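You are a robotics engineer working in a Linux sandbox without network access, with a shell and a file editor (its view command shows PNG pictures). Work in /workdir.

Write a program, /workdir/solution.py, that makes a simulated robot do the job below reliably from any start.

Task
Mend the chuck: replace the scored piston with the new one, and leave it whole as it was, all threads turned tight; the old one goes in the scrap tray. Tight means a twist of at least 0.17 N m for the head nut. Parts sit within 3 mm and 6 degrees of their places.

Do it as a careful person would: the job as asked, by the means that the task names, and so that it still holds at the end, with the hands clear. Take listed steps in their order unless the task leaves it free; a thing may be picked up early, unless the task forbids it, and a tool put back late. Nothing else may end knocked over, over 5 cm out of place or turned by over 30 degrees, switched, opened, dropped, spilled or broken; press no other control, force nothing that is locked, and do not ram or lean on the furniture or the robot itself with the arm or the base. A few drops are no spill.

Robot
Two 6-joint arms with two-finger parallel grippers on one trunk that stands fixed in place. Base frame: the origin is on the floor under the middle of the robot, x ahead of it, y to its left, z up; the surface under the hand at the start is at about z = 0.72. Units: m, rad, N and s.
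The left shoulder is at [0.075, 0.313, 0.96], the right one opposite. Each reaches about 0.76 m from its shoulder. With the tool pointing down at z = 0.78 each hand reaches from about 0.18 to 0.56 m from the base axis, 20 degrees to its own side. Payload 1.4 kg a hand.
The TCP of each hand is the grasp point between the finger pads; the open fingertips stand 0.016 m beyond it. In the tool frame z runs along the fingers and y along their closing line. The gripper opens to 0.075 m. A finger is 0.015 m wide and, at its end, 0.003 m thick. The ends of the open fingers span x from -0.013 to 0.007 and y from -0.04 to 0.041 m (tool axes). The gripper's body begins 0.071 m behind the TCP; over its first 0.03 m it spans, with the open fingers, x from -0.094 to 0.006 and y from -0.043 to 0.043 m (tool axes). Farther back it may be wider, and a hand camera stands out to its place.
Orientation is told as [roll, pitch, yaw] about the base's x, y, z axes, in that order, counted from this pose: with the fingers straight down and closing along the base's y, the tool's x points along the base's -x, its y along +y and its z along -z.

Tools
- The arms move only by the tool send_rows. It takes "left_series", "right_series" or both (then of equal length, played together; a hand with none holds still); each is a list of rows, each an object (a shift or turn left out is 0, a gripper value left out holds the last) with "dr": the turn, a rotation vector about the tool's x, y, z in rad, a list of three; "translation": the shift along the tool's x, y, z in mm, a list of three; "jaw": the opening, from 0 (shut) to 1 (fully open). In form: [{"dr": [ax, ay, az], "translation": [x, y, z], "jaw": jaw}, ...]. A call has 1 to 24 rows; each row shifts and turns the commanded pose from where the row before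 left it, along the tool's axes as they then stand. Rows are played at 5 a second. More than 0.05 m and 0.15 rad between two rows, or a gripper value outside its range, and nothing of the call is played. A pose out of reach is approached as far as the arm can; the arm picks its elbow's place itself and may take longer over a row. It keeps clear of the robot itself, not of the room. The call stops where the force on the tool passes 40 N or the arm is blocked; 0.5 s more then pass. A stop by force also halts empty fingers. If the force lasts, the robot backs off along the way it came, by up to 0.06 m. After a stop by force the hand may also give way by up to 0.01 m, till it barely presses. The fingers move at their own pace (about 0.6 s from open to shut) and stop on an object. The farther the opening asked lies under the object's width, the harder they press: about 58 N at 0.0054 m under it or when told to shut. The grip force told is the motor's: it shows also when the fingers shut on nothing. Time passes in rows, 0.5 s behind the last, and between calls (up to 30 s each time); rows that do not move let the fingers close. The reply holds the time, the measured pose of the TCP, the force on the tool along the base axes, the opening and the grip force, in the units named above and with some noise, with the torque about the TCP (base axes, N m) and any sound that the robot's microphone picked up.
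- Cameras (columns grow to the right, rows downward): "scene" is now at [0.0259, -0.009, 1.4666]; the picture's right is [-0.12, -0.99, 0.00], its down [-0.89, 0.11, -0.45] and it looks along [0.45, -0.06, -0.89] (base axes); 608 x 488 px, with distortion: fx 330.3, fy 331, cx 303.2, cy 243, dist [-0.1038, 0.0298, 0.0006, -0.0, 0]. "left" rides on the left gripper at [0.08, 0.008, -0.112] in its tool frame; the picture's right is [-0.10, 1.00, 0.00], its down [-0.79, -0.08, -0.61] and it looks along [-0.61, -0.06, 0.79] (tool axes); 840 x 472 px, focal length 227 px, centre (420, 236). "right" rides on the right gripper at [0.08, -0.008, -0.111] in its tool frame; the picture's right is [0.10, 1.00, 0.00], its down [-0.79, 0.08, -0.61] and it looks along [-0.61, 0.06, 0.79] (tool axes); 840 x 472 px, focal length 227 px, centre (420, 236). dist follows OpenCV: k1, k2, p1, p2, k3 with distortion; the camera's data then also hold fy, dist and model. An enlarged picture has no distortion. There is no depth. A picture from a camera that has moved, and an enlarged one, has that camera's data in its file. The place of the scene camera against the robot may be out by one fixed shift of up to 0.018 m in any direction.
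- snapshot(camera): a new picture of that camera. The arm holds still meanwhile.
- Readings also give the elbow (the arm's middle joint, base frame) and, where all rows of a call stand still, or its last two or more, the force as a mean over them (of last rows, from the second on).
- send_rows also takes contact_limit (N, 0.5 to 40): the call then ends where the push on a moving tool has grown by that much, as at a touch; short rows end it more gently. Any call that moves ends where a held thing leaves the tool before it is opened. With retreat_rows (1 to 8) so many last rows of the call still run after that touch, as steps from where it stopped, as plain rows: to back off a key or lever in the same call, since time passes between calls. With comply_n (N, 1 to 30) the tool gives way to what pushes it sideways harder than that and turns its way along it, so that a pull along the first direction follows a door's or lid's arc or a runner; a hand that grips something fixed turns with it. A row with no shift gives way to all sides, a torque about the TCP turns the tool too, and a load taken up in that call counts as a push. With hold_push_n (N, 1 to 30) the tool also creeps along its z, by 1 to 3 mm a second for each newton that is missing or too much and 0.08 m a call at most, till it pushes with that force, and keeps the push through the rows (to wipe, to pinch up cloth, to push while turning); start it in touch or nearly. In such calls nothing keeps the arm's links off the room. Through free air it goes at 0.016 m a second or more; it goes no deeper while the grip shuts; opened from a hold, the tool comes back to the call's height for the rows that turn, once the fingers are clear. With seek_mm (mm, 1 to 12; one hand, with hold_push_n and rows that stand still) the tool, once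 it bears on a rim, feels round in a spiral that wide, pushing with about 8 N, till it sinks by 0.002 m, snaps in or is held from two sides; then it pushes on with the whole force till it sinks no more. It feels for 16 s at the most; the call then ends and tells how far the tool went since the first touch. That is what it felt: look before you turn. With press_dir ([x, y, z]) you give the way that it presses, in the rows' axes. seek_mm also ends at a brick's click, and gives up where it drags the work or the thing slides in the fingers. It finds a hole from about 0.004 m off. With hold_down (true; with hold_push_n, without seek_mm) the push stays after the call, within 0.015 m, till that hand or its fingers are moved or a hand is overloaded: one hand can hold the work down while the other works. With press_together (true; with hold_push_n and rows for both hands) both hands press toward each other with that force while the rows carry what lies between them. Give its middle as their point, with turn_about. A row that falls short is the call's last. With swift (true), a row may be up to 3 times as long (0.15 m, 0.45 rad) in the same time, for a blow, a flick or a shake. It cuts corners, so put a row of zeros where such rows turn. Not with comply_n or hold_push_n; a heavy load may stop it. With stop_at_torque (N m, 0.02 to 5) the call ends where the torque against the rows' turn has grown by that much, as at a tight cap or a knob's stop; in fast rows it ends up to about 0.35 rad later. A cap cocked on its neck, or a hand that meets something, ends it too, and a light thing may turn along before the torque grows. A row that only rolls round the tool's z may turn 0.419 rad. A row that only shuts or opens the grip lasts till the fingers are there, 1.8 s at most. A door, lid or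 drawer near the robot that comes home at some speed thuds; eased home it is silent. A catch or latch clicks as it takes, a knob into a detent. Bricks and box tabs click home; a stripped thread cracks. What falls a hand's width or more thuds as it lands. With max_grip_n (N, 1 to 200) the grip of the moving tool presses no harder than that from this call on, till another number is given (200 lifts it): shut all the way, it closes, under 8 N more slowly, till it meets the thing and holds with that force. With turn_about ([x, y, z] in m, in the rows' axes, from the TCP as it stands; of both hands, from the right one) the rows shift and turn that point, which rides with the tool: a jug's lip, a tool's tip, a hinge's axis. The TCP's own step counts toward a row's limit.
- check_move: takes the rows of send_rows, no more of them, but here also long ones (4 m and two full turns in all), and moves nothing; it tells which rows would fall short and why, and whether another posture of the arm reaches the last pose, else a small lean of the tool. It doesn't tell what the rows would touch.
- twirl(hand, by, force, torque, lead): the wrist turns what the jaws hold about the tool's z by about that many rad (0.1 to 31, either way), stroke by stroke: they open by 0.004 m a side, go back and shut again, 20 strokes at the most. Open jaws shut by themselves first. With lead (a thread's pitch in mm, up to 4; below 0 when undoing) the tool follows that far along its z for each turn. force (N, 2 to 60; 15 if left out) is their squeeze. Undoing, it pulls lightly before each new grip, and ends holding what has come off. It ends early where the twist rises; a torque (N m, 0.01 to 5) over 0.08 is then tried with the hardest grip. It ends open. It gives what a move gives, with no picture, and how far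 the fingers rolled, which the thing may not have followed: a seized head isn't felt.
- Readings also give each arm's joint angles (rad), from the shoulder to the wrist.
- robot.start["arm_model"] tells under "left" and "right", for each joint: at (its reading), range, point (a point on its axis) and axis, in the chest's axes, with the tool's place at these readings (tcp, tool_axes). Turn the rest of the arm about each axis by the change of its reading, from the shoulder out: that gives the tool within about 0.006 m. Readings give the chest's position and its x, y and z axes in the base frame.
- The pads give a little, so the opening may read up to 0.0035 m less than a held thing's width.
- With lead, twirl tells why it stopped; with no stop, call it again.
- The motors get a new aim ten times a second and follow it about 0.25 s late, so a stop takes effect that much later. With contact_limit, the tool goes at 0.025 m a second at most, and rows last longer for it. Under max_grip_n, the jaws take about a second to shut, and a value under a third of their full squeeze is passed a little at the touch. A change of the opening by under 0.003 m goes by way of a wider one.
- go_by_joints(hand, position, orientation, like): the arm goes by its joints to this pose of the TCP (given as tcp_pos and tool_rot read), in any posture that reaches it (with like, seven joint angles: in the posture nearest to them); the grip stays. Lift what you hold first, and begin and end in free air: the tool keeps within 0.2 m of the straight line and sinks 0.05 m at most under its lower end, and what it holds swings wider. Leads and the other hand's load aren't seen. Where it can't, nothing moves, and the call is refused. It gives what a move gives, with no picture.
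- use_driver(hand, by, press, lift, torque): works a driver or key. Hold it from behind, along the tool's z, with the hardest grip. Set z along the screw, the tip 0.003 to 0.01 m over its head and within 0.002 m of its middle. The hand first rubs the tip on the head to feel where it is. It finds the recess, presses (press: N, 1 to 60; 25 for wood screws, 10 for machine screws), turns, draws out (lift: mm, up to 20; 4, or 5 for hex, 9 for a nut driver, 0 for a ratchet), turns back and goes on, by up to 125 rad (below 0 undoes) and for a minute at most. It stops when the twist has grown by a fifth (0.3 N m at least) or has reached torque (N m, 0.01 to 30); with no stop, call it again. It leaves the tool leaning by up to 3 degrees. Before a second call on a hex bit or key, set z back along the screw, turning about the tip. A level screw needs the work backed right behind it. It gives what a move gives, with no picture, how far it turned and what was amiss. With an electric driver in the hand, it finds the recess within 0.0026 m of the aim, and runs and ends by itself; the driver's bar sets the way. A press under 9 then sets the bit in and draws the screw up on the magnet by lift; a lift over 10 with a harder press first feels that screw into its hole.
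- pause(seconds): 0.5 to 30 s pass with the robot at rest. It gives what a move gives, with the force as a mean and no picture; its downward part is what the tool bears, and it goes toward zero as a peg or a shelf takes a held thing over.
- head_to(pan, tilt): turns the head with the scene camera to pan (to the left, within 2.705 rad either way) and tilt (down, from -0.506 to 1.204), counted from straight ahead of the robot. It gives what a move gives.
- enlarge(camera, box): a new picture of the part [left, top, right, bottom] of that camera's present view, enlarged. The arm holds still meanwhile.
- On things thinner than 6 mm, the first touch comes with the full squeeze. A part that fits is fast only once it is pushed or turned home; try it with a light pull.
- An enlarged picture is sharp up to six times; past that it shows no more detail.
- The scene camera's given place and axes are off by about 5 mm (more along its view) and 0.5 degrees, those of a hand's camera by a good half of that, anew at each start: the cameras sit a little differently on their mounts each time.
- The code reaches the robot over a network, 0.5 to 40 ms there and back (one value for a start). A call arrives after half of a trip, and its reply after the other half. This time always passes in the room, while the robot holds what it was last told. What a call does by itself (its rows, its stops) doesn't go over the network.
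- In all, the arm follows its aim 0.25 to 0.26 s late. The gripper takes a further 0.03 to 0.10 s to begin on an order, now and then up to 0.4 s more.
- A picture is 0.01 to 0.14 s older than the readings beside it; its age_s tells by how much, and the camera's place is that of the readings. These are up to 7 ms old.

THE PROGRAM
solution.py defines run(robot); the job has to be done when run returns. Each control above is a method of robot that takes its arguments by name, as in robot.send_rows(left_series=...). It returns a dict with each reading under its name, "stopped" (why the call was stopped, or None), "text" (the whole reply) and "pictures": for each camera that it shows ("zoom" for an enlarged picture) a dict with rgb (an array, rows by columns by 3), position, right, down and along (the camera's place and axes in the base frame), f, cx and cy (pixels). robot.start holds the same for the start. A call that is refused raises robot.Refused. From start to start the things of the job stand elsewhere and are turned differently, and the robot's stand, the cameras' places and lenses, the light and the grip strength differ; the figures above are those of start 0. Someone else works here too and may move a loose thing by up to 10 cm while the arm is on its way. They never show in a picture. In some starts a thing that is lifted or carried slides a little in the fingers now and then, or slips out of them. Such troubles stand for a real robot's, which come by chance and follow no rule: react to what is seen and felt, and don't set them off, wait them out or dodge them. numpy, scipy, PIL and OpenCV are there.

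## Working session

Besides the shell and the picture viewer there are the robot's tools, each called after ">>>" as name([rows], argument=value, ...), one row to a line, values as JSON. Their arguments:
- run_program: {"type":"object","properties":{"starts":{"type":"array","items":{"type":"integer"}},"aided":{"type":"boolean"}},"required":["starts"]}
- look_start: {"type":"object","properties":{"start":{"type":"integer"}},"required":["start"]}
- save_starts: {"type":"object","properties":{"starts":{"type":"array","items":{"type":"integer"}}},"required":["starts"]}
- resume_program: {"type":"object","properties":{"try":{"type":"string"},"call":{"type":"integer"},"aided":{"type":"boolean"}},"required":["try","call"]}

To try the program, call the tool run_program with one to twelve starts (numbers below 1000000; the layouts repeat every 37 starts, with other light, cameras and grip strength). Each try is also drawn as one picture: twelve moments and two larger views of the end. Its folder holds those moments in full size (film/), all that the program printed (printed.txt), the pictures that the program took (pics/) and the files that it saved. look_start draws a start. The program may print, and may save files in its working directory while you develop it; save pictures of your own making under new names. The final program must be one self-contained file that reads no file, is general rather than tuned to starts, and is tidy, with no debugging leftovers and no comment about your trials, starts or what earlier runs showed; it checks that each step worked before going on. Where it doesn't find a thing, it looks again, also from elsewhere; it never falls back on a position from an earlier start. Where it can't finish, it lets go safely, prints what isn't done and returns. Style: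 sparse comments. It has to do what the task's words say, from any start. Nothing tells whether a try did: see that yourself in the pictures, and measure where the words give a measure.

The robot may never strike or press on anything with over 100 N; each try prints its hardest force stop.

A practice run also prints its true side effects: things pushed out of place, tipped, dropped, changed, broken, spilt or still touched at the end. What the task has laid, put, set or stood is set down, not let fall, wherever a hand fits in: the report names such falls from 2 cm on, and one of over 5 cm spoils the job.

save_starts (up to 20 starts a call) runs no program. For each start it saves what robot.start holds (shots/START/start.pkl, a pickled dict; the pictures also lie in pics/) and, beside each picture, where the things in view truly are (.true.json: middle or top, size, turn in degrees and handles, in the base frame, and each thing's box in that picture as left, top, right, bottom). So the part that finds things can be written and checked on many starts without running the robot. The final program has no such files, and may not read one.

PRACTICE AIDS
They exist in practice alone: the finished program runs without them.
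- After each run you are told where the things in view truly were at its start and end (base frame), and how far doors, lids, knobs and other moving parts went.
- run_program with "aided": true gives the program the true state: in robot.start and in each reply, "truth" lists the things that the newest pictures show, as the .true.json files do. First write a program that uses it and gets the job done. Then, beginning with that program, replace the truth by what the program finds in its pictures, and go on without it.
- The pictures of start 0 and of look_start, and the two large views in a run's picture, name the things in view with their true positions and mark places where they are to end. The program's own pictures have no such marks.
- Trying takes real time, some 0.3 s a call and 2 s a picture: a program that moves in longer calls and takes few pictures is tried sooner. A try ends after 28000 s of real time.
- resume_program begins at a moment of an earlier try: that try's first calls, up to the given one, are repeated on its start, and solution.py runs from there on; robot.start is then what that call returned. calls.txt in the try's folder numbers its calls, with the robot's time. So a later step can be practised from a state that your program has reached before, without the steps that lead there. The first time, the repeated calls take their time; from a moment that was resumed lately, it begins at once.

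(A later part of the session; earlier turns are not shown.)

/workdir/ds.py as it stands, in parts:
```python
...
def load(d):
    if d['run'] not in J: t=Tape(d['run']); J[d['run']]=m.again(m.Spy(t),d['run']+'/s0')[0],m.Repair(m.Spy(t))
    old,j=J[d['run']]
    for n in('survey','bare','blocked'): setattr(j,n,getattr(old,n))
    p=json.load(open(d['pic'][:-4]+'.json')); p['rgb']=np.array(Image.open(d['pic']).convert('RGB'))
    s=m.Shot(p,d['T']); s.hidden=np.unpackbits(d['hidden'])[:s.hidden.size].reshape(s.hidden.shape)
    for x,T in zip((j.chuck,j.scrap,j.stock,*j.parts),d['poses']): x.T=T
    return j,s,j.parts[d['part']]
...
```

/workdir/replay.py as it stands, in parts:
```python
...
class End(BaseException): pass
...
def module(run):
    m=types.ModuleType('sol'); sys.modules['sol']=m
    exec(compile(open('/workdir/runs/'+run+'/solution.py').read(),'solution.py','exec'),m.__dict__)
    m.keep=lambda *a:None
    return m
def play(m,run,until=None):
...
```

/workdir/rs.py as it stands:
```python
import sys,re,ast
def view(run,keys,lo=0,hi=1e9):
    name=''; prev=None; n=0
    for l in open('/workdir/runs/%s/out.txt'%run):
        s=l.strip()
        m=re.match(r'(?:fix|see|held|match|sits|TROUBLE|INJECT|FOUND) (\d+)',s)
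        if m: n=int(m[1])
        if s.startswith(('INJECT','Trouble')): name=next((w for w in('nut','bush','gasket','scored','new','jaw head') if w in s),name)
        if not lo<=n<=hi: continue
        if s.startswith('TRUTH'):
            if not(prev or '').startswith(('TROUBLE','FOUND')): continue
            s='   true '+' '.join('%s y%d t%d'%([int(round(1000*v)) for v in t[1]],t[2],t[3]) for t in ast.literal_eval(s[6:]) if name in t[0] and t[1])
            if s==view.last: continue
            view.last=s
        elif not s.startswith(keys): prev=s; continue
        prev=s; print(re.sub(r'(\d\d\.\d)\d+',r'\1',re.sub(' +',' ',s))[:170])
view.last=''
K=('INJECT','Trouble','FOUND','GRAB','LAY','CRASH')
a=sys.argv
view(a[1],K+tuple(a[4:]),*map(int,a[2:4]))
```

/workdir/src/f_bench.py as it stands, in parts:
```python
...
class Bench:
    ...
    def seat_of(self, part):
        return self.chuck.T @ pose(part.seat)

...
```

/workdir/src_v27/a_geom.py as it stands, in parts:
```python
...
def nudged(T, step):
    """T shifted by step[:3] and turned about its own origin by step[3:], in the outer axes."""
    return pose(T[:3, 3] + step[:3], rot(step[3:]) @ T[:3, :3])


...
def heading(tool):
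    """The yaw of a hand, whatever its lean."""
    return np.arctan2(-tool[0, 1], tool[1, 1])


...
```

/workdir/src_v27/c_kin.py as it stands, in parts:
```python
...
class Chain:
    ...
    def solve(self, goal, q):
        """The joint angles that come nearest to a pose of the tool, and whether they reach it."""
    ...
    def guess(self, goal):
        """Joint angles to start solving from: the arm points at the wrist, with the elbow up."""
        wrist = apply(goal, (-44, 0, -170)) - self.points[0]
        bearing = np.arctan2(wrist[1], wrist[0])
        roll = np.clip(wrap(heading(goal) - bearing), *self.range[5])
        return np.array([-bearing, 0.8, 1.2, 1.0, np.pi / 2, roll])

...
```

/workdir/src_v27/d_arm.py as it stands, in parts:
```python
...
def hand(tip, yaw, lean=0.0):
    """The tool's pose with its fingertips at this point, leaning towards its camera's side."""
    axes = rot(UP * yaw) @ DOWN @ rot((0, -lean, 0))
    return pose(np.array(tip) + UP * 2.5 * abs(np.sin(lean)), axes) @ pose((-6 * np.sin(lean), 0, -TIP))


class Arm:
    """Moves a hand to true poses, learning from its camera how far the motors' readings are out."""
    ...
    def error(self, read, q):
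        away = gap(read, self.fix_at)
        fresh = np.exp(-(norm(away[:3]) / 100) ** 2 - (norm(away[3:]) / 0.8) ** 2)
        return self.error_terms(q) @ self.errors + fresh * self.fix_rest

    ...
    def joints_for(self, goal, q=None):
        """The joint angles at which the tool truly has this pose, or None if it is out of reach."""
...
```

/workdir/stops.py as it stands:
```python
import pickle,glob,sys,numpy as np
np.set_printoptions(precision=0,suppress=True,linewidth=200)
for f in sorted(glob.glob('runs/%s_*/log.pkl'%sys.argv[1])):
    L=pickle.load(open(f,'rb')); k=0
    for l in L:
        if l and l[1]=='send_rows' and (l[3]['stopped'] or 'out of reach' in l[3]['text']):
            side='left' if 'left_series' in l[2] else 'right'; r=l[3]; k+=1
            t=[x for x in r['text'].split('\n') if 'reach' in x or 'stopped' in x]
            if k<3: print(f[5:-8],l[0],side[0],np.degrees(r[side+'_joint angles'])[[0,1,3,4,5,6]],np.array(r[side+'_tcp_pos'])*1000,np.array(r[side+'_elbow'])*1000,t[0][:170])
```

>>> run_program(starts=[111,112,114,115,116,117,119,120,122,123,124,127])

```text
start 111: the program ran to its end; ended at 916 s after 603 calls; force stops 0; side effects: none; picture: runs/030_start111/film.png
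truly, at the start (base frame, m): new piston middle [0.276, -0.257, 0.742], turned -57.0 degrees; head gasket middle [0.435, 0.178, 0.788], turned -90.0 degrees; jaw head middle [0.435, 0.178, 0.808], turned -90.0 degrees; head nut middle [0.435, 0.223, 0.826], turned -90.0 degrees; head nut middle [0.435, 0.133, 0.826], turned -90.0 degrees; scrap tray top [0.453, -0.068, 0.724], turned 18.0 degrees; scrap tray middle [0.453, -0.068, 0.732], turned 18.0 degrees; spray bottle middle [0.55, 0.6, 1.035], turned -20.0 degrees; spray bottle trigger middle [0.516, 0.612, 1.125], turned to -0.0 degrees (shut 0.0, open 20.0); blue piston tray middle [0.365, -0.272, 0.725], turned -90.0 degrees; sponge middle [0.47, 0.77, 0.916]; leaflet middle [0.661, -0.014, 0.853], turned -91.0 degrees
truly, at the end (base frame, m): new piston middle [0.434, 0.178, 0.788], turned -11.0 degrees; head gasket middle [0.434, 0.178, 0.788], turned -90.0 degrees; jaw head middle [0.434, 0.178, 0.808], turned -90.0 degrees; head nut middle [0.435, 0.223, 0.826], turned -17.0 degrees; head nut middle [0.435, 0.133, 0.826], turned -16.0 degrees; scored piston middle [0.455, -0.066, 0.746], turned -134.0 degrees; scrap tray top [0.453, -0.068, 0.724], turned 18.0 degrees; spray bottle trigger middle [0.516, 0.612, 1.125], turned to -0.0 degrees (shut 0.0, open 20.0); blue piston tray middle [0.365, -0.272, 0.725], turned -90.0 degrees; spray bottle middle [0.55, 0.6, 1.035], turned -20.0 degrees
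truly, parts that move: spray bottle trigger turns from 0 (shut) to 20 (open) degrees: -0 at the start, -0 to -0 on the way, -0 at the end
DONE [] 0 troubles

start 112: the program ran to its end; ended at 649 s after 500 calls; force stops 0; side effects: none; picture: runs/030_start112/film.png
truly, at the start (base frame, m): new piston middle [0.372, -0.225, 0.742], turned -68.0 degrees; head gasket middle [0.504, -0.111, 0.788], turned -135.0 degrees; jaw head middle [0.504, -0.111, 0.808], turned -135.0 degrees; head nut middle [0.536, -0.079, 0.826], turned -135.0 degrees; head nut middle [0.472, -0.143, 0.826], turned -135.0 degrees; scrap tray top [0.273, -0.297, 0.724], turned -146.0 degrees; scrap tray middle [0.273, -0.297, 0.732], turned -146.0 degrees; blue piston tray middle [0.136, -0.38, 0.725], turned -135.0 degrees; leaflet middle [0.634, -0.396, 0.853], turned -153.0 degrees
truly, at the end (base frame, m): new piston middle [0.505, -0.111, 0.788], turned -58.0 degrees; head gasket middle [0.505, -0.111, 0.789], turned -135.0 degrees; jaw head middle [0.504, -0.111, 0.808], turned -135.0 degrees; head nut middle [0.426, -0.212, 0.729], turned 176.0 degrees; head nut middle [0.379, -0.165, 0.729], turned 21.0 degrees; scored piston middle [0.274, -0.297, 0.746], turned 143.0 degrees; scrap tray top [0.273, -0.297, 0.724], turned -146.0 degrees; scrap tray middle [0.273, -0.297, 0.732], turned -146.0 degrees; blue piston tray middle [0.136, -0.38, 0.725], turned -135.0 degrees
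DONE [' fit the head nut; fit the head nut; clea'] 6 troubles

start 114: the program ran to its end; ended at 831 s after 593 calls; force stops 0; side effects: none; picture: runs/030_start114/film.png
truly, at the start (base frame, m): new piston middle [0.362, -0.28, 0.746], turned -108.0 degrees; head gasket middle [0.485, 0.228, 0.788], turned -90.0 degrees; jaw head middle [0.485, 0.228, 0.808], turned -90.0 degrees; head nut middle [0.485, 0.273, 0.826], turned -90.0 degrees; head nut middle [0.485, 0.183, 0.826], turned -90.0 degrees; scrap tray top [0.43, -0.047, 0.724], turned 145.0 degrees; scrap tray middle [0.43, -0.047, 0.732], turned 145.0 degrees; blue piston tray middle [0.394, -0.267, 0.725], turned -118.0 degrees; spray bottle middle [0.6, 0.65, 1.035], turned -20.0 degrees; sponge middle [0.52, 0.82, 0.916]
truly, at the end (base frame, m): new piston middle [0.485, 0.227, 0.788], turned -56.0 degrees; head gasket middle [0.485, 0.227, 0.788], turned -90.0 degrees; jaw head middle [0.485, 0.228, 0.808], turned -90.0 degrees; head nut middle [0.485, 0.273, 0.826], turned 42.0 degrees; head nut middle [0.485, 0.183, 0.826], turned -16.0 degrees; scored piston middle [0.43, -0.048, 0.746], turned -122.0 degrees; scrap tray top [0.43, -0.047, 0.724], turned 145.0 degrees; blue piston tray middle [0.394, -0.267, 0.725], turned -118.0 degrees
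DONE [] 0 troubles

start 115: the program ran to its end; ended at 820 s after 575 calls; force stops 0; side effects: none; picture: runs/030_start115/film.png
truly, at the start (base frame, m): new piston middle [0.322, -0.272, 0.742], turned 71.0 degrees; head gasket middle [0.385, 0.228, 0.788], turned -90.0 degrees; jaw head middle [0.385, 0.228, 0.808], turned -90.0 degrees; head nut middle [0.385, 0.273, 0.826], turned -90.0 degrees; head nut middle [0.385, 0.183, 0.826], turned -90.0 degrees; scrap tray top [0.415, 0.064, 0.724], turned -10.0 degrees; scrap tray middle [0.415, 0.064, 0.732], turned -10.0 degrees; blue piston tray middle [0.361, -0.204, 0.725], turned -67.0 degrees
truly, at the end (base frame, m): new piston middle [0.385, 0.229, 0.788], turned 124.0 degrees; head gasket middle [0.385, 0.229, 0.788], turned -90.0 degrees; jaw head middle [0.385, 0.229, 0.808], turned -90.0 degrees; head nut middle [0.385, 0.273, 0.826], turned 21.0 degrees; head nut middle [0.385, 0.183, 0.826], turned -19.0 degrees; scored piston middle [0.417, 0.064, 0.746], turned -112.0 degrees; scrap tray top [0.416, 0.063, 0.724], turned -10.0 degrees; spray bottle middle [0.5, 0.65, 1.035], turned -20.0 degrees; blue piston tray middle [0.362, -0.204, 0.725], turned -67.0 degrees
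truly, parts that move: drawer slides from 0 (shut) to 475 (open) mm: 0 at the start, 0 to 0 on the way, 0 at the end
DONE [] 0 troubles

start 116: the program ran to its end; ended at 852 s after 628 calls; force stops 0; side effects: none; picture: runs/030_start116/film.png
truly, at the start (base frame, m): new piston middle [0.442, -0.113, 0.742], turned -46.0 degrees; head gasket middle [0.535, 0.228, 0.788], turned -90.0 degrees; jaw head middle [0.535, 0.228, 0.808], turned -90.0 degrees; head nut middle [0.535, 0.273, 0.826], turned -90.0 degrees; head nut middle [0.535, 0.183, 0.826], turned -90.0 degrees; scrap tray top [0.608, 0.025, 0.724], turned 93.0 degrees; blue piston tray middle [0.465, -0.222, 0.725], turned -90.0 degrees; scrap tray middle [0.608, 0.025, 0.732], turned 93.0 degrees; spray bottle trigger middle [0.616, 0.663, 1.125], turned to -0.0 degrees (shut 0.0, open 20.0)
truly, at the end (base frame, m): new piston middle [0.535, 0.229, 0.788], turned -9.0 degrees; head gasket middle [0.535, 0.228, 0.788], turned -90.0 degrees; jaw head middle [0.534, 0.228, 0.808], turned -90.0 degrees; head nut middle [0.535, 0.273, 0.826], turned -78.0 degrees; head nut middle [0.535, 0.183, 0.826], turned -77.0 degrees; scored piston middle [0.611, 0.024, 0.746], turned -108.0 degrees; scrap tray top [0.608, 0.025, 0.724], turned 93.0 degrees
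truly, parts that move: spray bottle trigger turns from 0 (shut) to 20 (open) degrees: -0 at the start, -0 to -0 on the way, -0 at the end; drawer slides from 0 (shut) to 475 (open) mm: 0 at the start, 0 to 0 on the way, 0 at the end
DONE [] 0 troubles

start 117: the program ran to its end; ended at 854 s after 606 calls; force stops 0; side effects: none; picture: runs/030_start117/film.png
truly, at the start (base frame, m): new piston middle [0.361, -0.088, 0.742], turned -23.0 degrees; head gasket middle [0.485, 0.228, 0.788], turned -90.0 degrees; jaw head middle [0.485, 0.228, 0.808], turned -90.0 degrees; head nut middle [0.485, 0.273, 0.826], turned -90.0 degrees; head nut middle [0.485, 0.183, 0.826], turned -90.0 degrees; scrap tray top [0.565, -0.222, 0.724], turned -90.0 degrees; blue piston tray middle [0.415, -0.222, 0.725], turned -90.0 degrees; scrap tray middle [0.565, -0.222, 0.732], turned -90.0 degrees
truly, at the end (base frame, m): new piston middle [0.485, 0.228, 0.788], turned 19.0 degrees; head gasket middle [0.485, 0.228, 0.788], turned -90.0 degrees; jaw head middle [0.486, 0.228, 0.808], turned -90.0 degrees; head nut middle [0.485, 0.273, 0.826], turned -35.0 degrees; head nut middle [0.485, 0.183, 0.826], turned -18.0 degrees; scored piston middle [0.569, -0.223, 0.746], turned -160.0 degrees; scrap tray top [0.565, -0.222, 0.724], turned -90.0 degrees
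DONE [] 0 troubles

start 119: the program ran to its end; ended at 1437 s after 1135 calls; force stops 0; side effects: none; picture: runs/030_start119/film.png
truly, at the start (base frame, m): new piston middle [0.446, -0.304, 0.746], turned 21.0 degrees; head gasket middle [0.535, 0.128, 0.788], turned -90.0 degrees; jaw head middle [0.535, 0.128, 0.808], turned -90.0 degrees; head nut middle [0.535, 0.173, 0.826], turned -90.0 degrees; head nut middle [0.535, 0.083, 0.826], turned -90.0 degrees; scrap tray top [0.571, -0.103, 0.724], turned 109.0 degrees; scrap tray middle [0.571, -0.103, 0.732], turned 109.0 degrees; blue piston tray middle [0.443, -0.346, 0.725], turned -99.0 degrees
truly, at the end (base frame, m): new piston middle [0.536, 0.128, 0.788], turned 81.0 degrees; head gasket middle [0.536, 0.128, 0.788], turned -90.0 degrees; jaw head middle [0.535, 0.128, 0.808], turned -90.0 degrees; head nut middle [0.535, 0.173, 0.826], turned 79.0 degrees; head nut middle [0.535, 0.083, 0.826], turned -139.0 degrees; scored piston middle [0.573, -0.104, 0.746], turned -133.0 degrees; scrap tray top [0.573, -0.102, 0.724], turned 109.0 degrees; spray bottle trigger middle [0.616, 0.562, 1.125], turned to -0.0 degrees (shut 0.0, open 20.0)
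truly, parts that move: drawer slides from 0 (shut) to 475 (open) mm: 0 at the start, 0 to 0 on the way, 0 at the end; spray bottle trigger turns from 0 (shut) to 20 (open) degrees: -0 at the start, -0 to -0 on the way, -0 at the end
DONE [] 3 troubles

start 120: the program ran to its end; ended at 890 s after 642 calls; force stops 0; side effects: none; picture: runs/030_start120/film.png
truly, at the start (base frame, m): new piston middle [0.527, -0.155, 0.742], turned 167.0 degrees; head gasket middle [0.485, 0.128, 0.788], turned -90.0 degrees; jaw head middle [0.485, 0.128, 0.808], turned -90.0 degrees; head nut middle [0.485, 0.173, 0.826], turned -90.0 degrees; head nut middle [0.485, 0.083, 0.826], turned -90.0 degrees; scrap tray top [0.493, -0.031, 0.724], turned -71.0 degrees; scrap tray middle [0.493, -0.031, 0.732], turned -71.0 degrees; blue piston tray middle [0.415, -0.322, 0.725], turned -90.0 degrees
truly, at the end (base frame, m): new piston middle [0.484, 0.128, 0.788], turned -169.0 degrees; head gasket middle [0.484, 0.128, 0.788], turned -90.0 degrees; jaw head middle [0.484, 0.128, 0.808], turned -90.0 degrees; head nut middle [0.485, 0.173, 0.826], turned -21.0 degrees; head nut middle [0.485, 0.083, 0.826], turned 79.0 degrees; scored piston middle [0.494, -0.03, 0.746], turned -131.0 degrees; scrap tray top [0.493, -0.031, 0.724], turned -71.0 degrees; spray bottle trigger middle [0.566, 0.562, 1.125], turned to -0.0 degrees (shut 0.0, open 20.0); blue piston tray middle [0.415, -0.322, 0.725], turned -90.0 degrees; spray bottle middle [0.6, 0.55, 1.035], turned -20.0 degrees
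truly, parts that move: spray bottle trigger turns from 0 (shut) to 20 (open) degrees: -0 at the start, -0 to -0 on the way, -0 at the end; drawer slides from 0 (shut) to 475 (open) mm: 0 at the start, 0 to 0 on the way, 0 at the end
DONE [] 0 troubles

start 122: the program ran to its end; ended at 1046 s after 819 calls; force stops 0; side effects: none; picture: runs/030_start122/film.png
truly, at the start (base frame, m): new piston middle [0.275, -0.14, 0.742], turned -166.0 degrees; head gasket middle [0.504, -0.111, 0.788], turned -135.0 degrees; jaw head middle [0.504, -0.111, 0.808], turned -135.0 degrees; head nut middle [0.536, -0.079, 0.826], turned -135.0 degrees; head nut middle [0.472, -0.143, 0.826], turned -135.0 degrees; scrap tray top [0.328, -0.31, 0.724], turned -134.0 degrees; scrap tray middle [0.328, -0.31, 0.732], turned -134.0 degrees; blue piston tray middle [0.136, -0.38, 0.725], turned -135.0 degrees; leaflet middle [0.628, -0.413, 0.853], turned -140.0 degrees
truly, at the end (base frame, m): new piston middle [0.505, -0.111, 0.788], turned 146.0 degrees; head gasket middle [0.505, -0.111, 0.788], turned -135.0 degrees; jaw head middle [0.504, -0.112, 0.808], turned -135.0 degrees; head nut middle [0.536, -0.079, 0.826], turned -90.0 degrees; head nut middle [0.472, -0.143, 0.826], turned -74.0 degrees; scored piston middle [0.327, -0.31, 0.746], turned -122.0 degrees; scrap tray top [0.329, -0.31, 0.724], turned -134.0 degrees; scrap tray middle [0.329, -0.31, 0.732], turned -134.0 degrees; blue piston tray middle [0.136, -0.38, 0.725], turned -135.0 degrees
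DONE [] 0 troubles

start 123: the program ran to its end; ended at 872 s after 628 calls; force stops 0; side effects: none; picture: runs/030_start123/film.png
truly, at the start (base frame, m): new piston middle [0.6, -0.069, 0.742], turned -28.0 degrees; head gasket middle [0.485, 0.128, 0.788], turned -90.0 degrees; jaw head middle [0.485, 0.128, 0.808], turned -90.0 degrees; head nut middle [0.485, 0.173, 0.826], turned -90.0 degrees; head nut middle [0.485, 0.083, 0.826], turned -90.0 degrees; scrap tray top [0.37, -0.085, 0.724], turned -148.0 degrees; scrap tray middle [0.37, -0.085, 0.732], turned -148.0 degrees; spray bottle trigger middle [0.566, 0.562, 1.125], turned to -0.0 degrees (shut 0.0, open 20.0); spray bottle middle [0.6, 0.55, 1.035], turned -20.0 degrees; sponge middle [0.52, 0.72, 0.916]; blue piston tray middle [0.415, -0.322, 0.725], turned -90.0 degrees
truly, at the end (base frame, m): new piston middle [0.485, 0.128, 0.788], turned -34.0 degrees; head gasket middle [0.486, 0.128, 0.788], turned -90.0 degrees; jaw head middle [0.485, 0.128, 0.808], turned -90.0 degrees; head nut middle [0.485, 0.173, 0.826], turned -2.0 degrees; head nut middle [0.485, 0.083, 0.826], turned -131.0 degrees; scored piston middle [0.372, -0.088, 0.746], turned -119.0 degrees; scrap tray top [0.37, -0.085, 0.724], turned -148.0 degrees; spray bottle trigger middle [0.566, 0.562, 1.125], turned to -0.0 degrees (shut 0.0, open 20.0); spray bottle middle [0.6, 0.55, 1.035], turned -20.0 degrees; blue piston tray middle [0.415, -0.322, 0.725], turned -90.0 degrees
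truly, parts that move: spray bottle trigger turns from 0 (shut) to 20 (open) degrees: -0 at the start, -0 to -0 on the way, -0 at the end; drawer slides from 0 (shut) to 475 (open) mm: 0 at the start, 0 to 0 on the way, 0 at the end
DONE [] 0 troubles

start 124: the program ran to its end; ended at 884 s after 601 calls; force stops 0; side effects: none; picture: runs/030_start124/film.png
truly, at the start (base frame, m): new piston middle [0.344, -0.25, 0.746], turned 96.0 degrees; head gasket middle [0.485, 0.228, 0.788], turned -90.0 degrees; jaw head middle [0.485, 0.228, 0.808], turned -90.0 degrees; head nut middle [0.485, 0.273, 0.826], turned -90.0 degrees; head nut middle [0.485, 0.183, 0.826], turned -90.0 degrees; scrap tray top [0.565, -0.222, 0.724], turned -90.0 degrees; blue piston tray middle [0.391, -0.222, 0.725], turned -115.0 degrees; spray bottle trigger middle [0.566, 0.662, 1.125], turned to -0.0 degrees (shut 0.0, open 20.0); spray bottle middle [0.6, 0.65, 1.035], turned -20.0 degrees; scrap tray middle [0.565, -0.222, 0.732], turned -90.0 degrees; sponge middle [0.52, 0.82, 0.916]
truly, at the end (base frame, m): new piston middle [0.485, 0.227, 0.788], turned 146.0 degrees; head gasket middle [0.485, 0.227, 0.788], turned -90.0 degrees; jaw head middle [0.485, 0.228, 0.808], turned -90.0 degrees; head nut middle [0.485, 0.273, 0.826], turned -23.0 degrees; head nut middle [0.485, 0.183, 0.826], turned -25.0 degrees; scored piston middle [0.566, -0.223, 0.746], turned -161.0 degrees; scrap tray top [0.565, -0.222, 0.724], turned -90.0 degrees; blue piston tray middle [0.391, -0.222, 0.725], turned -115.0 degrees
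truly, parts that move: spray bottle trigger turns from 0 (shut) to 20 (open) degrees: -0 at the start, -0 to -0 on the way, -0 at the end
DONE [] 0 troubles

start 127: the program ran to its end; ended at 988 s after 775 calls; force stops 0; side effects: none; picture: runs/030_start127/film.png
truly, at the start (base frame, m): new piston middle [0.414, -0.133, 0.742], turned 109.0 degrees; head gasket middle [0.535, 0.178, 0.788], turned -90.0 degrees; jaw head middle [0.535, 0.178, 0.808], turned -90.0 degrees; head nut middle [0.535, 0.223, 0.826], turned -90.0 degrees; head nut middle [0.535, 0.133, 0.826], turned -90.0 degrees; scrap tray top [0.521, 0.008, 0.724], turned 23.0 degrees; scrap tray middle [0.521, 0.008, 0.732], turned 23.0 degrees; blue piston tray middle [0.465, -0.272, 0.725], turned -90.0 degrees
truly, at the end (base frame, m): new piston middle [0.535, 0.178, 0.788], turned 146.0 degrees; head gasket middle [0.535, 0.178, 0.788], turned -90.0 degrees; jaw head middle [0.535, 0.179, 0.808], turned -90.0 degrees; head nut middle [0.535, 0.223, 0.826], turned -136.0 degrees; head nut middle [0.535, 0.133, 0.826], turned -47.0 degrees; scored piston middle [0.526, 0.006, 0.746], turned -108.0 degrees; scrap tray top [0.522, 0.007, 0.724], turned 23.0 degrees
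truly, parts that move: spray bottle trigger turns from 0 (shut) to 20 (open) degrees: -0 at the start, -0 to -0 on the way, -0 at the end; drawer slides from 0 (shut) to 475 (open) mm: 0 at the start, 0 to 0 on the way, 0 at the end
DONE [] 0 troubles
```

```bash
cd /workdir; awk '/STEP 11/,0' runs/030_start112/out.txt | grep -v "TRUTH" | cut -c1-190 | head -60; grep SWEEP runs/030_start112/out.txt | head -3; echo; python3 rs.py 030_start119; python3 stops.py 030 | tail
```

```text
STEP 11 fit the head nut call 471 cpu 35
SWEEP [  0.   -87.84  92.16]
BRING head nut 0.0 5.0 right
  travel right [ 336. -184.  772.] level 840.0 clash 0 15
  fix 473 0.74 74 [-0.61  1.12  0.04  0.1   0.09 -0.09]
  see 474 head nut 20 0 ('0.00 64', array([ 351.28, -192.67,  720.  ]), array([15.37, -8.77,  0.  ,  0.  ,  0.  , -0.  ]))
  see 475 head nut 110 0 ('0.84 24', array([ 407.6 , -186.81,  720.  ]), array([71.7 , -2.92,  0.  ,  0.  , -0.  , -0.  ]))
  travel right [ 408. -187.  772.] level 780.0 clash 0 18
  fix 477 0.70 825 [ 0.2  -0.44 -0.86  0.02 -0.21  0.08]
  see 478 head nut 20 0 ('0.80 74', array([ 406.98, -185.25,  720.  ]), array([-0.62,  1.56, -0.  , -0.01,  0.01, -0.  ]))
  held 484 head nut 0.75 49 [-0.6  0.  -0.  -0.  -0.  -0. ] 0.76 49 [-0.7  0.  -0.1 -0.1 -0.9 -0. ]
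Trouble: the right hand does not reach its goal.
TROUBLE 484
SWEEP [  0.   -87.84  92.16]
Trouble: the right hand does not reach its goal.
TROUBLE 485
SWEEP [  0.   -87.84  92.16]
Trouble: the right hand does not reach its goal.
TROUBLE 486
SWEEP [  0.   -87.84  92.16]
Trouble: the right hand does not reach its goal.
TROUBLE 487
SWEEP [  0.   -87.84  92.16]
Trouble: the right hand does not reach its goal.
TROUBLE 488
SWEEP [  0.   -87.84  92.16]
Trouble: the right hand does not reach its goal.
TROUBLE 489
Not done: fit the head nut; fit the head nut; clear the hands
LAY head nut 0 cpu 47
  spot head nut [127.12 -51.     0.  ] 1.9
  travel right [ 383. -167.  762.] level 780.0 clash 0 10
  held 492 head nut 0.74 49 [-0. -0. -0. -0. -0. -0.] 0.75 49 [-0.1 -0.  -0.1 -0.1 -0.8 -0. ]
  fix 493 0.68 766 [-0.43  1.07 -0.19  0.04  0.08  0.16]
495 put -0.7 T [ 383.7 -166.8  740.9] aim-read [ 2.3 -0.5  0.9  0.5  0.  -0.3] F [-2.8 -0.6  2.8] M [-0.14 -0.06  0.  ] w 23.4 59
SWEEP [ 22.   -41.79  90.21]
SWEEP [  0.   -87.84  92.16]
SWEEP [  0.   -87.84  92.16]

Trouble: the left arm stopped: stopped in row 9 (left hand): the held thing left the tool; the commanded pose is now the measured one.
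 true 
Trouble: the left arm stopped: stopped in row 10 (left hand): the held thing left the tool; the commanded pose is now the measured one.
Trouble: the left arm stopped: stopped in row 10 (left hand): the held thing left the tool; the commanded pose is now the measured one.
030_start119 825 l [ 24.  51.  61.  47.  72. -48.] [541.  62. 852.] [ 266.  207. 1125.] stopped in row 9 (left hand): the held thing left the tool; the commanded pose is now the measured one
030_start119 839 l [ 24.  60.  43.  68.  66. -80.] [536.  61. 854.] [ 287.  200. 1092.] stopped in row 10 (left hand): the held thing left the tool; the commanded pose is now the measured one
```

```bash
cd /workdir && cat src/c_kin.py; cat > t75.py <<'E'
from replay import *
import traceback
run='030_start112'; m=module(run)
old=m.Arm.posture
def posture(s,goal,q=None):
    try: return old(s,goal,q)
    except m.Trouble:
        print('FAIL goal',goal[:3,3],m.heading(goal)/m.DEG,goal[:3,2],None if q is None else np.degrees(q),'now',np.degrees(s.q),file=sys.stderr); traceback.print_stack(limit=5)
        pickle.dump((goal,q),open('/tmp/g.pkl','wb')); raise End()
m.Arm.posture=posture
j,out=play(m,run,490); print(out[-600:])
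a=j.arm; print(np.degrees(a.chain.low),np.degrees(a.chain.high)) if hasattr(a.chain,'low') else print(a.chain.__dict__.keys())
print(j.nuts[1].in_hand)
E
python3 t75.py
```

```text
# ---------------------------------------------------------------- kinematics

class Chain:
    """An arm's six joints, as the robot's own model tells them."""
    JOINTS = [0, 1, 3, 4, 5, 6]

    def __init__(self, start, side):
        model = start['arm_model'][side]
        chest = pose(np.array(start['chest position']) * 1000)
        self.at, self.range = np.array(model['at'])[self.JOINTS], np.array(model['range'])[self.JOINTS]
        self.range[2, 0] = 0.3
        self.points = apply(chest, np.array(model['point'])[self.JOINTS] * 1000)
        axes = np.array(model['axis'])[self.JOINTS]
        self.axes = axes / norm(axes)[:, None]
        tool_axes = Rotation.from_matrix(np.array(model['tool_axes']).T).as_matrix()
        self.tool = chest @ pose(np.array(model['tcp']) * 1000, tool_axes)

    def frames(self, q):
        """The tool's pose, and a point on each joint's axis with its direction."""
        T, points, axes = np.eye(4), [], []
        for p, a, turn in zip(self.points, self.axes, q - self.at):
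            points.append(apply(T, p))
            axes.append(T[:3, :3] @ a)
            R = rot(a * turn)
            T = T @ pose(p - R @ p, R)
        return T @ self.tool, np.array(points), np.array(axes)

    def forward(self, q):
        T, points, axes = self.frames(q)
        return T, np.c_[np.cross(axes, T[:3, 3] - points), axes].T

    def solve(self, goal, q):
        """The joint angles that come nearest to a pose of the tool, and whether they reach it."""
        weight = np.r_[1, 1, 1, 200, 200, 200.0]
        for _ in range(15):
            T, J = self.forward(q)
            miss, J = gap(goal, T) * weight, J * weight[:, None]
            if norm(miss) < 0.05:
                return q, True
            step = np.linalg.solve(J.T @ J + 20 * np.eye(6), J.T @ miss)
            q = np.clip(q + step / max(1, abs(step).max() / 0.5), *self.range.T)
        return q, False

    def guess(self, goal):
        """Joint angles to start solving from: the arm points at the wrist, with the elbow up."""
        wrist = apply(goal, (-44, 0, -170)) - self.points[0]
        bearing = np.arctan2(wrist[1], wrist[0])
        roll = np.clip(wrap(heading(goal) - bearing), *self.range[5])
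        return np.array([-bearing, 0.8, 1.2, 1.0, np.pi / 2, roll])

    def room(self, q):
        """How far the joints are from their ends, the elbow from being stretched and the wrist from folding sideways."""
        low, high = q - self.range[:, 0], self.range[:, 1] - q
        return min(low.min(), high.min(), low[2] / 3, low[2] - 9 * DEG, 60 * DEG - abs(q[4] - np.pi / 2))
   0.09 -0.09]
  see 474 head nut 20 0 ('0.00 64', array([ 351.28, -192.67,  720.  ]), array([15.37, -8.77,  0.  ,  0.  ,  0.  , -0.  ]))
  see 475 head nut 110 0 ('0.84 24', array([ 407.6 , -186.81,  720.  ]), array([71.7 , -2.92,  0.  ,  0.  , -0.  , -0.  ]))
  travel right [ 408. -187.  772.] level 780.0 clash 0 18
  fix 477 0.70 825 [ 0.2  -0.44 -0.86  0.02 -0.21  0.08]
  see 478 head nut 20 0 ('0.80 74', array([ 406.98, -185.25,  720.  ]), array([-0.62,  1.56, -0.  , -0.01,  0.01, -0.  ]))
  held 484 head nut 0.75 49 [-0.6  0.  -0.  -0.  -0.  -0. ] 0.76 49 [-0.7  0.  -0.1 -0.1 -0.9 -0. ]

dict_keys(['at', 'range', 'points', 'axes', 'tool'])
[[-1.   -0.    0.   -1.27]
 [ 0.    1.    0.    0.01]
 [-0.    0.   -1.   21.54]
 [ 0.    0.    0.    1.  ]]FAIL goal [ 478.34 -147.8   860.54] 92.16127160131583 [-0. -0. -1.] None now [ 12.09  36.78 108.98  33.29  88.92  75.97]
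  File "solution.py", line 1945, in start_thread
    tool = self.line_up(seat, attempt)
  File "solution.py", line 1841, in line_up
    self.travel(arm, raised(seat, part.entry + 14) @ inv(part.in_hand))
  File "solution.py", line 1393, in travel
    up, down = arm.line([ends[0]], 20), arm.line([goal], 15, start=ends[1])
  File "solution.py", line 713, in line
    path = [self.chain.solve(self.read, self.q)[0] + self.links - self.q if start is None else self.posture(start)]
  File "/workdir/t75.py", line 8, in posture
    print('FAIL goal',goal[:3,3],m.heading(goal)/m.DEG,goal[:3,2],None if q is None else np.degrees(q),'now',np.degrees(s.q),file=sys.stderr); traceback.print_stack(limit=5)
```

```bash
cd /workdir && awk '/STEP 11/,/STEP 12/' runs/030_start119/out.txt | grep -v "TRUTH" | cut -c1-210 | head -70
```

```text
STEP 11 fit the head nut call 650 cpu 43
SWEEP [  22.   -101.78   54.22]
BRING head nut 0.0 5.0 left
  travel left [447. 344. 772.] level 810.0 clash 2 20
  sway [ 2.23  0.45  0.78 -0.18  0.07  0.02]
  fix 655 0.63 822 [-0.86  0.21 -0.35 -0.07 -0.15  0.1 ]
  see 656 head nut 20 0 ('0.76 93', array([450.46, 343.27, 720.  ]), array([-0.51, -0.81, -0.  , -0.02, -0.08,  0.  ]))
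  held 664 head nut 0.63 73 [-0.3 -0.2 -0.  -0.   0.   0. ] 0.66 73 [-0.4 -0.1  0.1  0.2 -1.3 -0.1]
  travel left [545.  82. 862.] level 810.0 clash 0 29
  held 668 head nut 0.72 73 [ 0.1  0.2 -0.  -0.  -0.   0. ] 0.76 74 [ 1.   0.2 -1.2  0.1  1.1 -0.1]
  held 673 head nut 0.75 73 [-0. -0. -0. -0. -0.  0.] 0.78 74 [ 0.8 -0.  -1.1  0.1  1.1 -0.1]
  fix 674 0.65 748 [-1.42  0.06 -0.23 -0.16  0.18 -0.09]
  lined up 682 [ 0.13 -0.41 10.33 -0.22 -0.02 -0.01]
687 on stud 8.3 T [546.2  81.5 848.1] aim-read [ -5.5   3.6 -11.8   0.7   1.8  -0.4] F [ 2.3 -0.8  3.5] M [-0.01  0.07  0.01] w 23.8 52
690 started 5.3 T [548.7  89.6 845.2] aim-read [ -5.7   6.2 -11.9   1.    2.1   0.1] F [-9.1  2.3  1.5] M [ 0.08 -0.3  -0.01] w 23.8 52
693 pulled 2.0 T [550.1  89.4 847.1] aim-read [ 0.2  1.8 10.6 -0.1 -0.6 -0. ] F [ 6.5 -1.7 -0.8] M [ 0.    0.   -0.05] w 23.8 52
SWEEP [  22.   -101.78   48.22]
   # 825 send_rows 1013.5 ['stopped in row 9 (left hand): the held thing left the tool; the commanded pose is now the measured one']
Trouble: the left arm stopped: stopped in row 9 (left hand): the held thing left the tool; the commanded pose is now the measured one.
TROUBLE 825
SWEEP [  22.   -101.78   48.22]
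  travel left [545.  82. 866.] level 852.0 clash 0 22
  fix 832 0.67 859 [ 0.44  0.88  0.6  -0.09  0.   -0.03]
   # 839 send_rows 1034.9 ['stopped in row 10 (left hand): the held thing left the tool; the commanded pose is now the measured one']
Trouble: the left arm stopped: stopped in row 10 (left hand): the held thing left the tool; the commanded pose is now the measured one.
TROUBLE 839
SWEEP [  22.   -101.78   48.22]
  travel left [545.  82. 866.] level 852.0 clash 0 25
  fix 846 0.67 858 [-0.56 -1.28 -0.24 -0.13  0.15 -0.1 ]
   # 852 send_rows 1055.5 ['stopped in row 10 (left hand): the held thing left the tool; the commanded pose is now the measured one']
Trouble: the left arm stopped: stopped in row 10 (left hand): the held thing left the tool; the commanded pose is now the measured one.
TROUBLE 852
SWEEP [  22.   -101.78   48.22]
  travel left [545.  82. 866.] level 852.0 clash 0 24
  fix 859 0.67 865 [ 0.77  1.49  0.39 -0.09 -0.14 -0.01]
  fix 1019 0.68 833 [ 0.32 -0.06  0.54  0.05 -0.   -0.24]
  TWIST 1029 0.1 [0.   0.2  0.29 0.27 0.37 0.35 0.39 0.42 0.45] -3.126612210894111
  fix 1033 0.68 756 [ 0.19  0.06 -0.59 -0.09  0.03  0.03]
  sits 1034 head nut 0.68 95 [-1.16  0.23  0.99 -0.01 -0.08  0.  ]
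Done: fit the head nut
STEP 12 fit the head nut call 1034 cpu 58
```

```bash
cd /workdir && cat >> t75.py <<'E'
goal,q=pickle.load(open('/tmp/g.pkl','rb')); np.set_printoptions(precision=1,suppress=True)
print(np.degrees(a.chain.range.T)); g=a.chain.guess(goal); print('guess',np.degrees(g))
q,ok=a.chain.solve(goal,g); print(np.degrees(q),ok)
read=goal
for _ in range(3):
    e=a.error(read,q); read=m.nudged(goal,-e); q,ok=a.chain.solve(read,q); print(np.degrees(q),ok,e/m.U)
stud=j.seat_of(j.nuts[1])[:3,3]
for h in (8,20,28,32): 
    T=m.hand(stud+m.UP*h,m.heading(goal),0); q=a.joints_for(T); print(h,T[:3,3],None if q is None else np.degrees(q))
E
python3 t75.py 2>&1 | tail -12; cat > t76.py <<'E'
import pickle,numpy as np
np.set_printoptions(precision=1,suppress=True,linewidth=200)
L=pickle.load(open('runs/030_start119/log.pkl','rb'))
for l in L[795:875]:
    if l[1]=='enlarge': continue
    r=l[3]; rows=l[2].get('left_series',[])
    if len(rows)==1 and 'jaw' not in rows[0]: continue
    print(l[0],l[1],len(rows),rows[0].get('jaw') if rows else '',{k:v for k,v in l[2].items() if k in('max_grip_n','swift')},np.array(r['left_tcp_pos'])*1000,'w %.1f'%(r['left_grip_width']*1000),r['left_finger_force'],r['left_force'],r['left_moment'][2],(r['stopped'] or '')[:20])
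E
python3 t76.py
```

```text
 [ 0.    0.    0.    1.  ]]
[[-148.   -88.    17.2  -88.     2.  -118. ]
 [ 173.   118.   175.    88.   178.   118. ]]
guess [-25.2  45.8  68.8  57.3  90.   66.9]
[ 17.5  18.5 109.9  55.7  83.2 118. ] False
[ 27.9  13.2 119.8  46.8  98.7 118. ] False [ 4.7 -3.1 -0.3 -1.1 -0.1  2.1]
[ 18.8   7.2 125.4  39.9  78.1 118. ] False [ 5.  -3.1 -0.4 -1.4  0.3  2.1]
[ 25.2  45.7  67.3  66.8  88.5 -65.1] False [ 4.9 -3.1 -1.7 -1.5 -0.4  1.9]
8 [ 478.2 -146.5  841. ] [ 25.6  45.8  72.3  61.   88.5 -64.4]
20 [ 478.2 -146.5  853. ] [ 25.6  45.1  70.7  63.3  88.5 -64.4]
28 [ 478.2 -146.5  861. ] [ 25.6  44.7  69.6  64.8  88.5 -64.4]
32 [ 478.2 -146.5  865. ] [ 25.6  44.6  68.9  65.6  88.5 -64.4]
799 send_rows 1 0.0 {'max_grip_n': 12} [532.8  71.9 844.7] w 23.8 14.5 [4.8, -3.0, 1.2] -0.01 
800 send_rows 10 None {'swift': True} [537.4  76.1 842.8] w 23.8 14.8 [-17.2, 5.4, 0.1] 0.12 
803 send_rows 1 0.5866666666666667 {'max_grip_n': 200} [537.9  76.  843.5] w 43.6 0.1 [-2.3, -0.3, -1.7] -0.01 
804 send_rows 10 None {'swift': True} [532.7  69.1 849.4] w 43.6 0.0 [-14.4, 10.8, -1.7] -0.11 
805 send_rows 1 0.0 {'max_grip_n': 12} [531.5  70.5 847.6] w 23.8 14.2 [-2.2, 0.5, 0.0] 0.03 
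806 send_rows 10 None {'swift': True} [537.6  76.5 846.6] w 23.8 14.5 [-0.9, -0.2, 0.1] 0.07 
807 send_rows 1 0.5866666666666667 {'max_grip_n': 200} [538.7  76.3 847.4] w 43.6 0.0 [-4.7, 1.4, -0.2] 0.02 
808 send_rows 10 None {'swift': True} [532.9  69.3 848.5] w 43.6 0.0 [-14.4, 7.8, -1.7] -0.08 
812 send_rows 1 0.0 {'max_grip_n': 12} [531.8  70.4 848.7] w 23.8 13.8 [3.4, -2.5, 1.2] -0.01 
813 send_rows 10 None {'swift': True} [538.8  79.3 847.5] w 23.8 9.8 [3.8, -1.7, 1.6] 0.03 
815 send_rows 1 0.5866666666666667 {'max_grip_n': 200} [537.3  78.8 845.5] w 43.9 0.0 [3.2, -1.6, 0.8] 0.04 
816 send_rows 10 None {'swift': True} [533.2  70.2 848.7] w 43.9 0.1 [-13.3, 9.8, -1.3] -0.1 
824 send_rows 1 0.0 {'max_grip_n': 12} [531.5  70.4 846.8] w 23.8 14.2 [-4.8, 2.8, -0.2] 0.01 
825 send_rows 10 None {'swift': True} [540.9  62.5 851.7] w 12.2 0.1 [11.7, -5.0, 1.0] -0.01 stopped in row 9 (le
826 send_rows 4 None {} [541.5  62.6 853.8] w 0.0 40.2 [0.5, -1.7, -1.4] 0.09 
827 send_rows 1 0.21333333333333335 {'max_grip_n': 200} [542.8  63.4 853.8] w 15.8 0.2 [-1.2, 0.2, -0.8] 0.03 
828 go_by_joints 0  {} [542.6  62.4 853.3] w 15.8 0.0 [-2.5, 1.1, -0.6] -0.01 
829 send_rows 24 0.5866666666666667 {} [532.2  68.2 868. ] w 43.9 0.1 [-1.0, 0.2, -0.4] -0.06 
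833 send_rows 3 None {} [532.1  71.1 844.4] w 43.9 0.0 [5.5, -3.1, 1.6] 0.01 
838 send_rows 1 0.0 {'max_grip_n': 12} [532.2  71.6 850.5] w 23.8 12.8 [4.3, -2.6, 2.0] 0.02 
839 send_rows 10 None {'swift': True} [535.6  60.7 854.1] w 4.0 0.3 [13.7, -5.5, 2.0] -0.06 stopped in row 10 (l
840 send_rows 4 None {} [537.3  60.4 853.6] w 0.0 32.0 [5.2, -2.1, -0.1] 0.01 
841 send_rows 1 0.21333333333333335 {'max_grip_n': 200} [535.6  61.6 855. ] w 15.8 0.0 [-4.5, 1.4, -0.4] -0.04 
842 go_by_joints 0  {} [533.9  61.3 851.7] w 15.8 0.2 [8.7, -2.3, 1.0] -0.04 
843 send_rows 24 0.5866666666666667 {} [523.8  69.6 868. ] w 43.9 0.2 [0.1, 0.8, -1.6] -0.08 
844 send_rows 4 None {} [530.3  69.1 867.2] w 43.9 0.2 [1.5, -0.4, 1.0] -0.02 
847 send_rows 2 None {} [532.3  72.1 846. ] w 43.9 0.2 [12.2, -7.2, 1.6] 0.0 
851 send_rows 1 0.0 {'max_grip_n': 12} [532.8  72.9 849.9] w 23.8 14.0 [1.3, -0.9, 0.1] -0.01 
852 send_rows 10 None {'swift': True} [538.2  61.6 850.5] w 11.2 0.5 [-7.3, 1.8, -0.9] 0.06 stopped in row 10 (l
853 send_rows 4 None {} [538.3  60.4 851.4] w 0.0 4.1 [4.5, -3.2, 0.8] -0.06 
854 send_rows 1 0.21333333333333335 {'max_grip_n': 200} [537.6  61.6 852.8] w 15.8 0.0 [-2.5, 0.6, -1.6] -0.02 
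855 go_by_joints 0  {} [537.7  60.9 853.2] w 15.8 0.0 [-0.2, 0.3, -0.2] -0.02 
856 send_rows 24 0.5866666666666667 {} [530.9  70.4 871.8] w 43.9 0.1 [-11.8, 7.9, -2.4] -0.08 
857 send_rows 3 None {} [531.9  68.4 870.4] w 43.9 0.0 [-9.9, 6.7, -3.3] -0.01 
860 send_rows 3 None {} [532.   71.8 844.2] w 43.9 0.0 [11.7, -6.4, 0.4] 0.0 
864 send_rows 1 0.0 {'max_grip_n': 12} [531.3  69.9 851.5] w 23.8 13.9 [-1.5, 1.4, 0.3] -0.05 
865 send_rows 10 None {'swift': True} [537.9  77.7 849.5] w 24.1 8.5 [-13.6, 3.9, 0.3] 0.13 
867 send_rows 1 0.5866666666666667 {'max_grip_n': 200} [538.9  77.  850.1] w 43.9 0.0 [-5.5, 1.2, -1.1] 0.03 
868 send_rows 10 None {'swift': True} [532.9  67.9 850.7] w 43.9 0.0 [11.4, -5.5, 0.3] -0.03 
```

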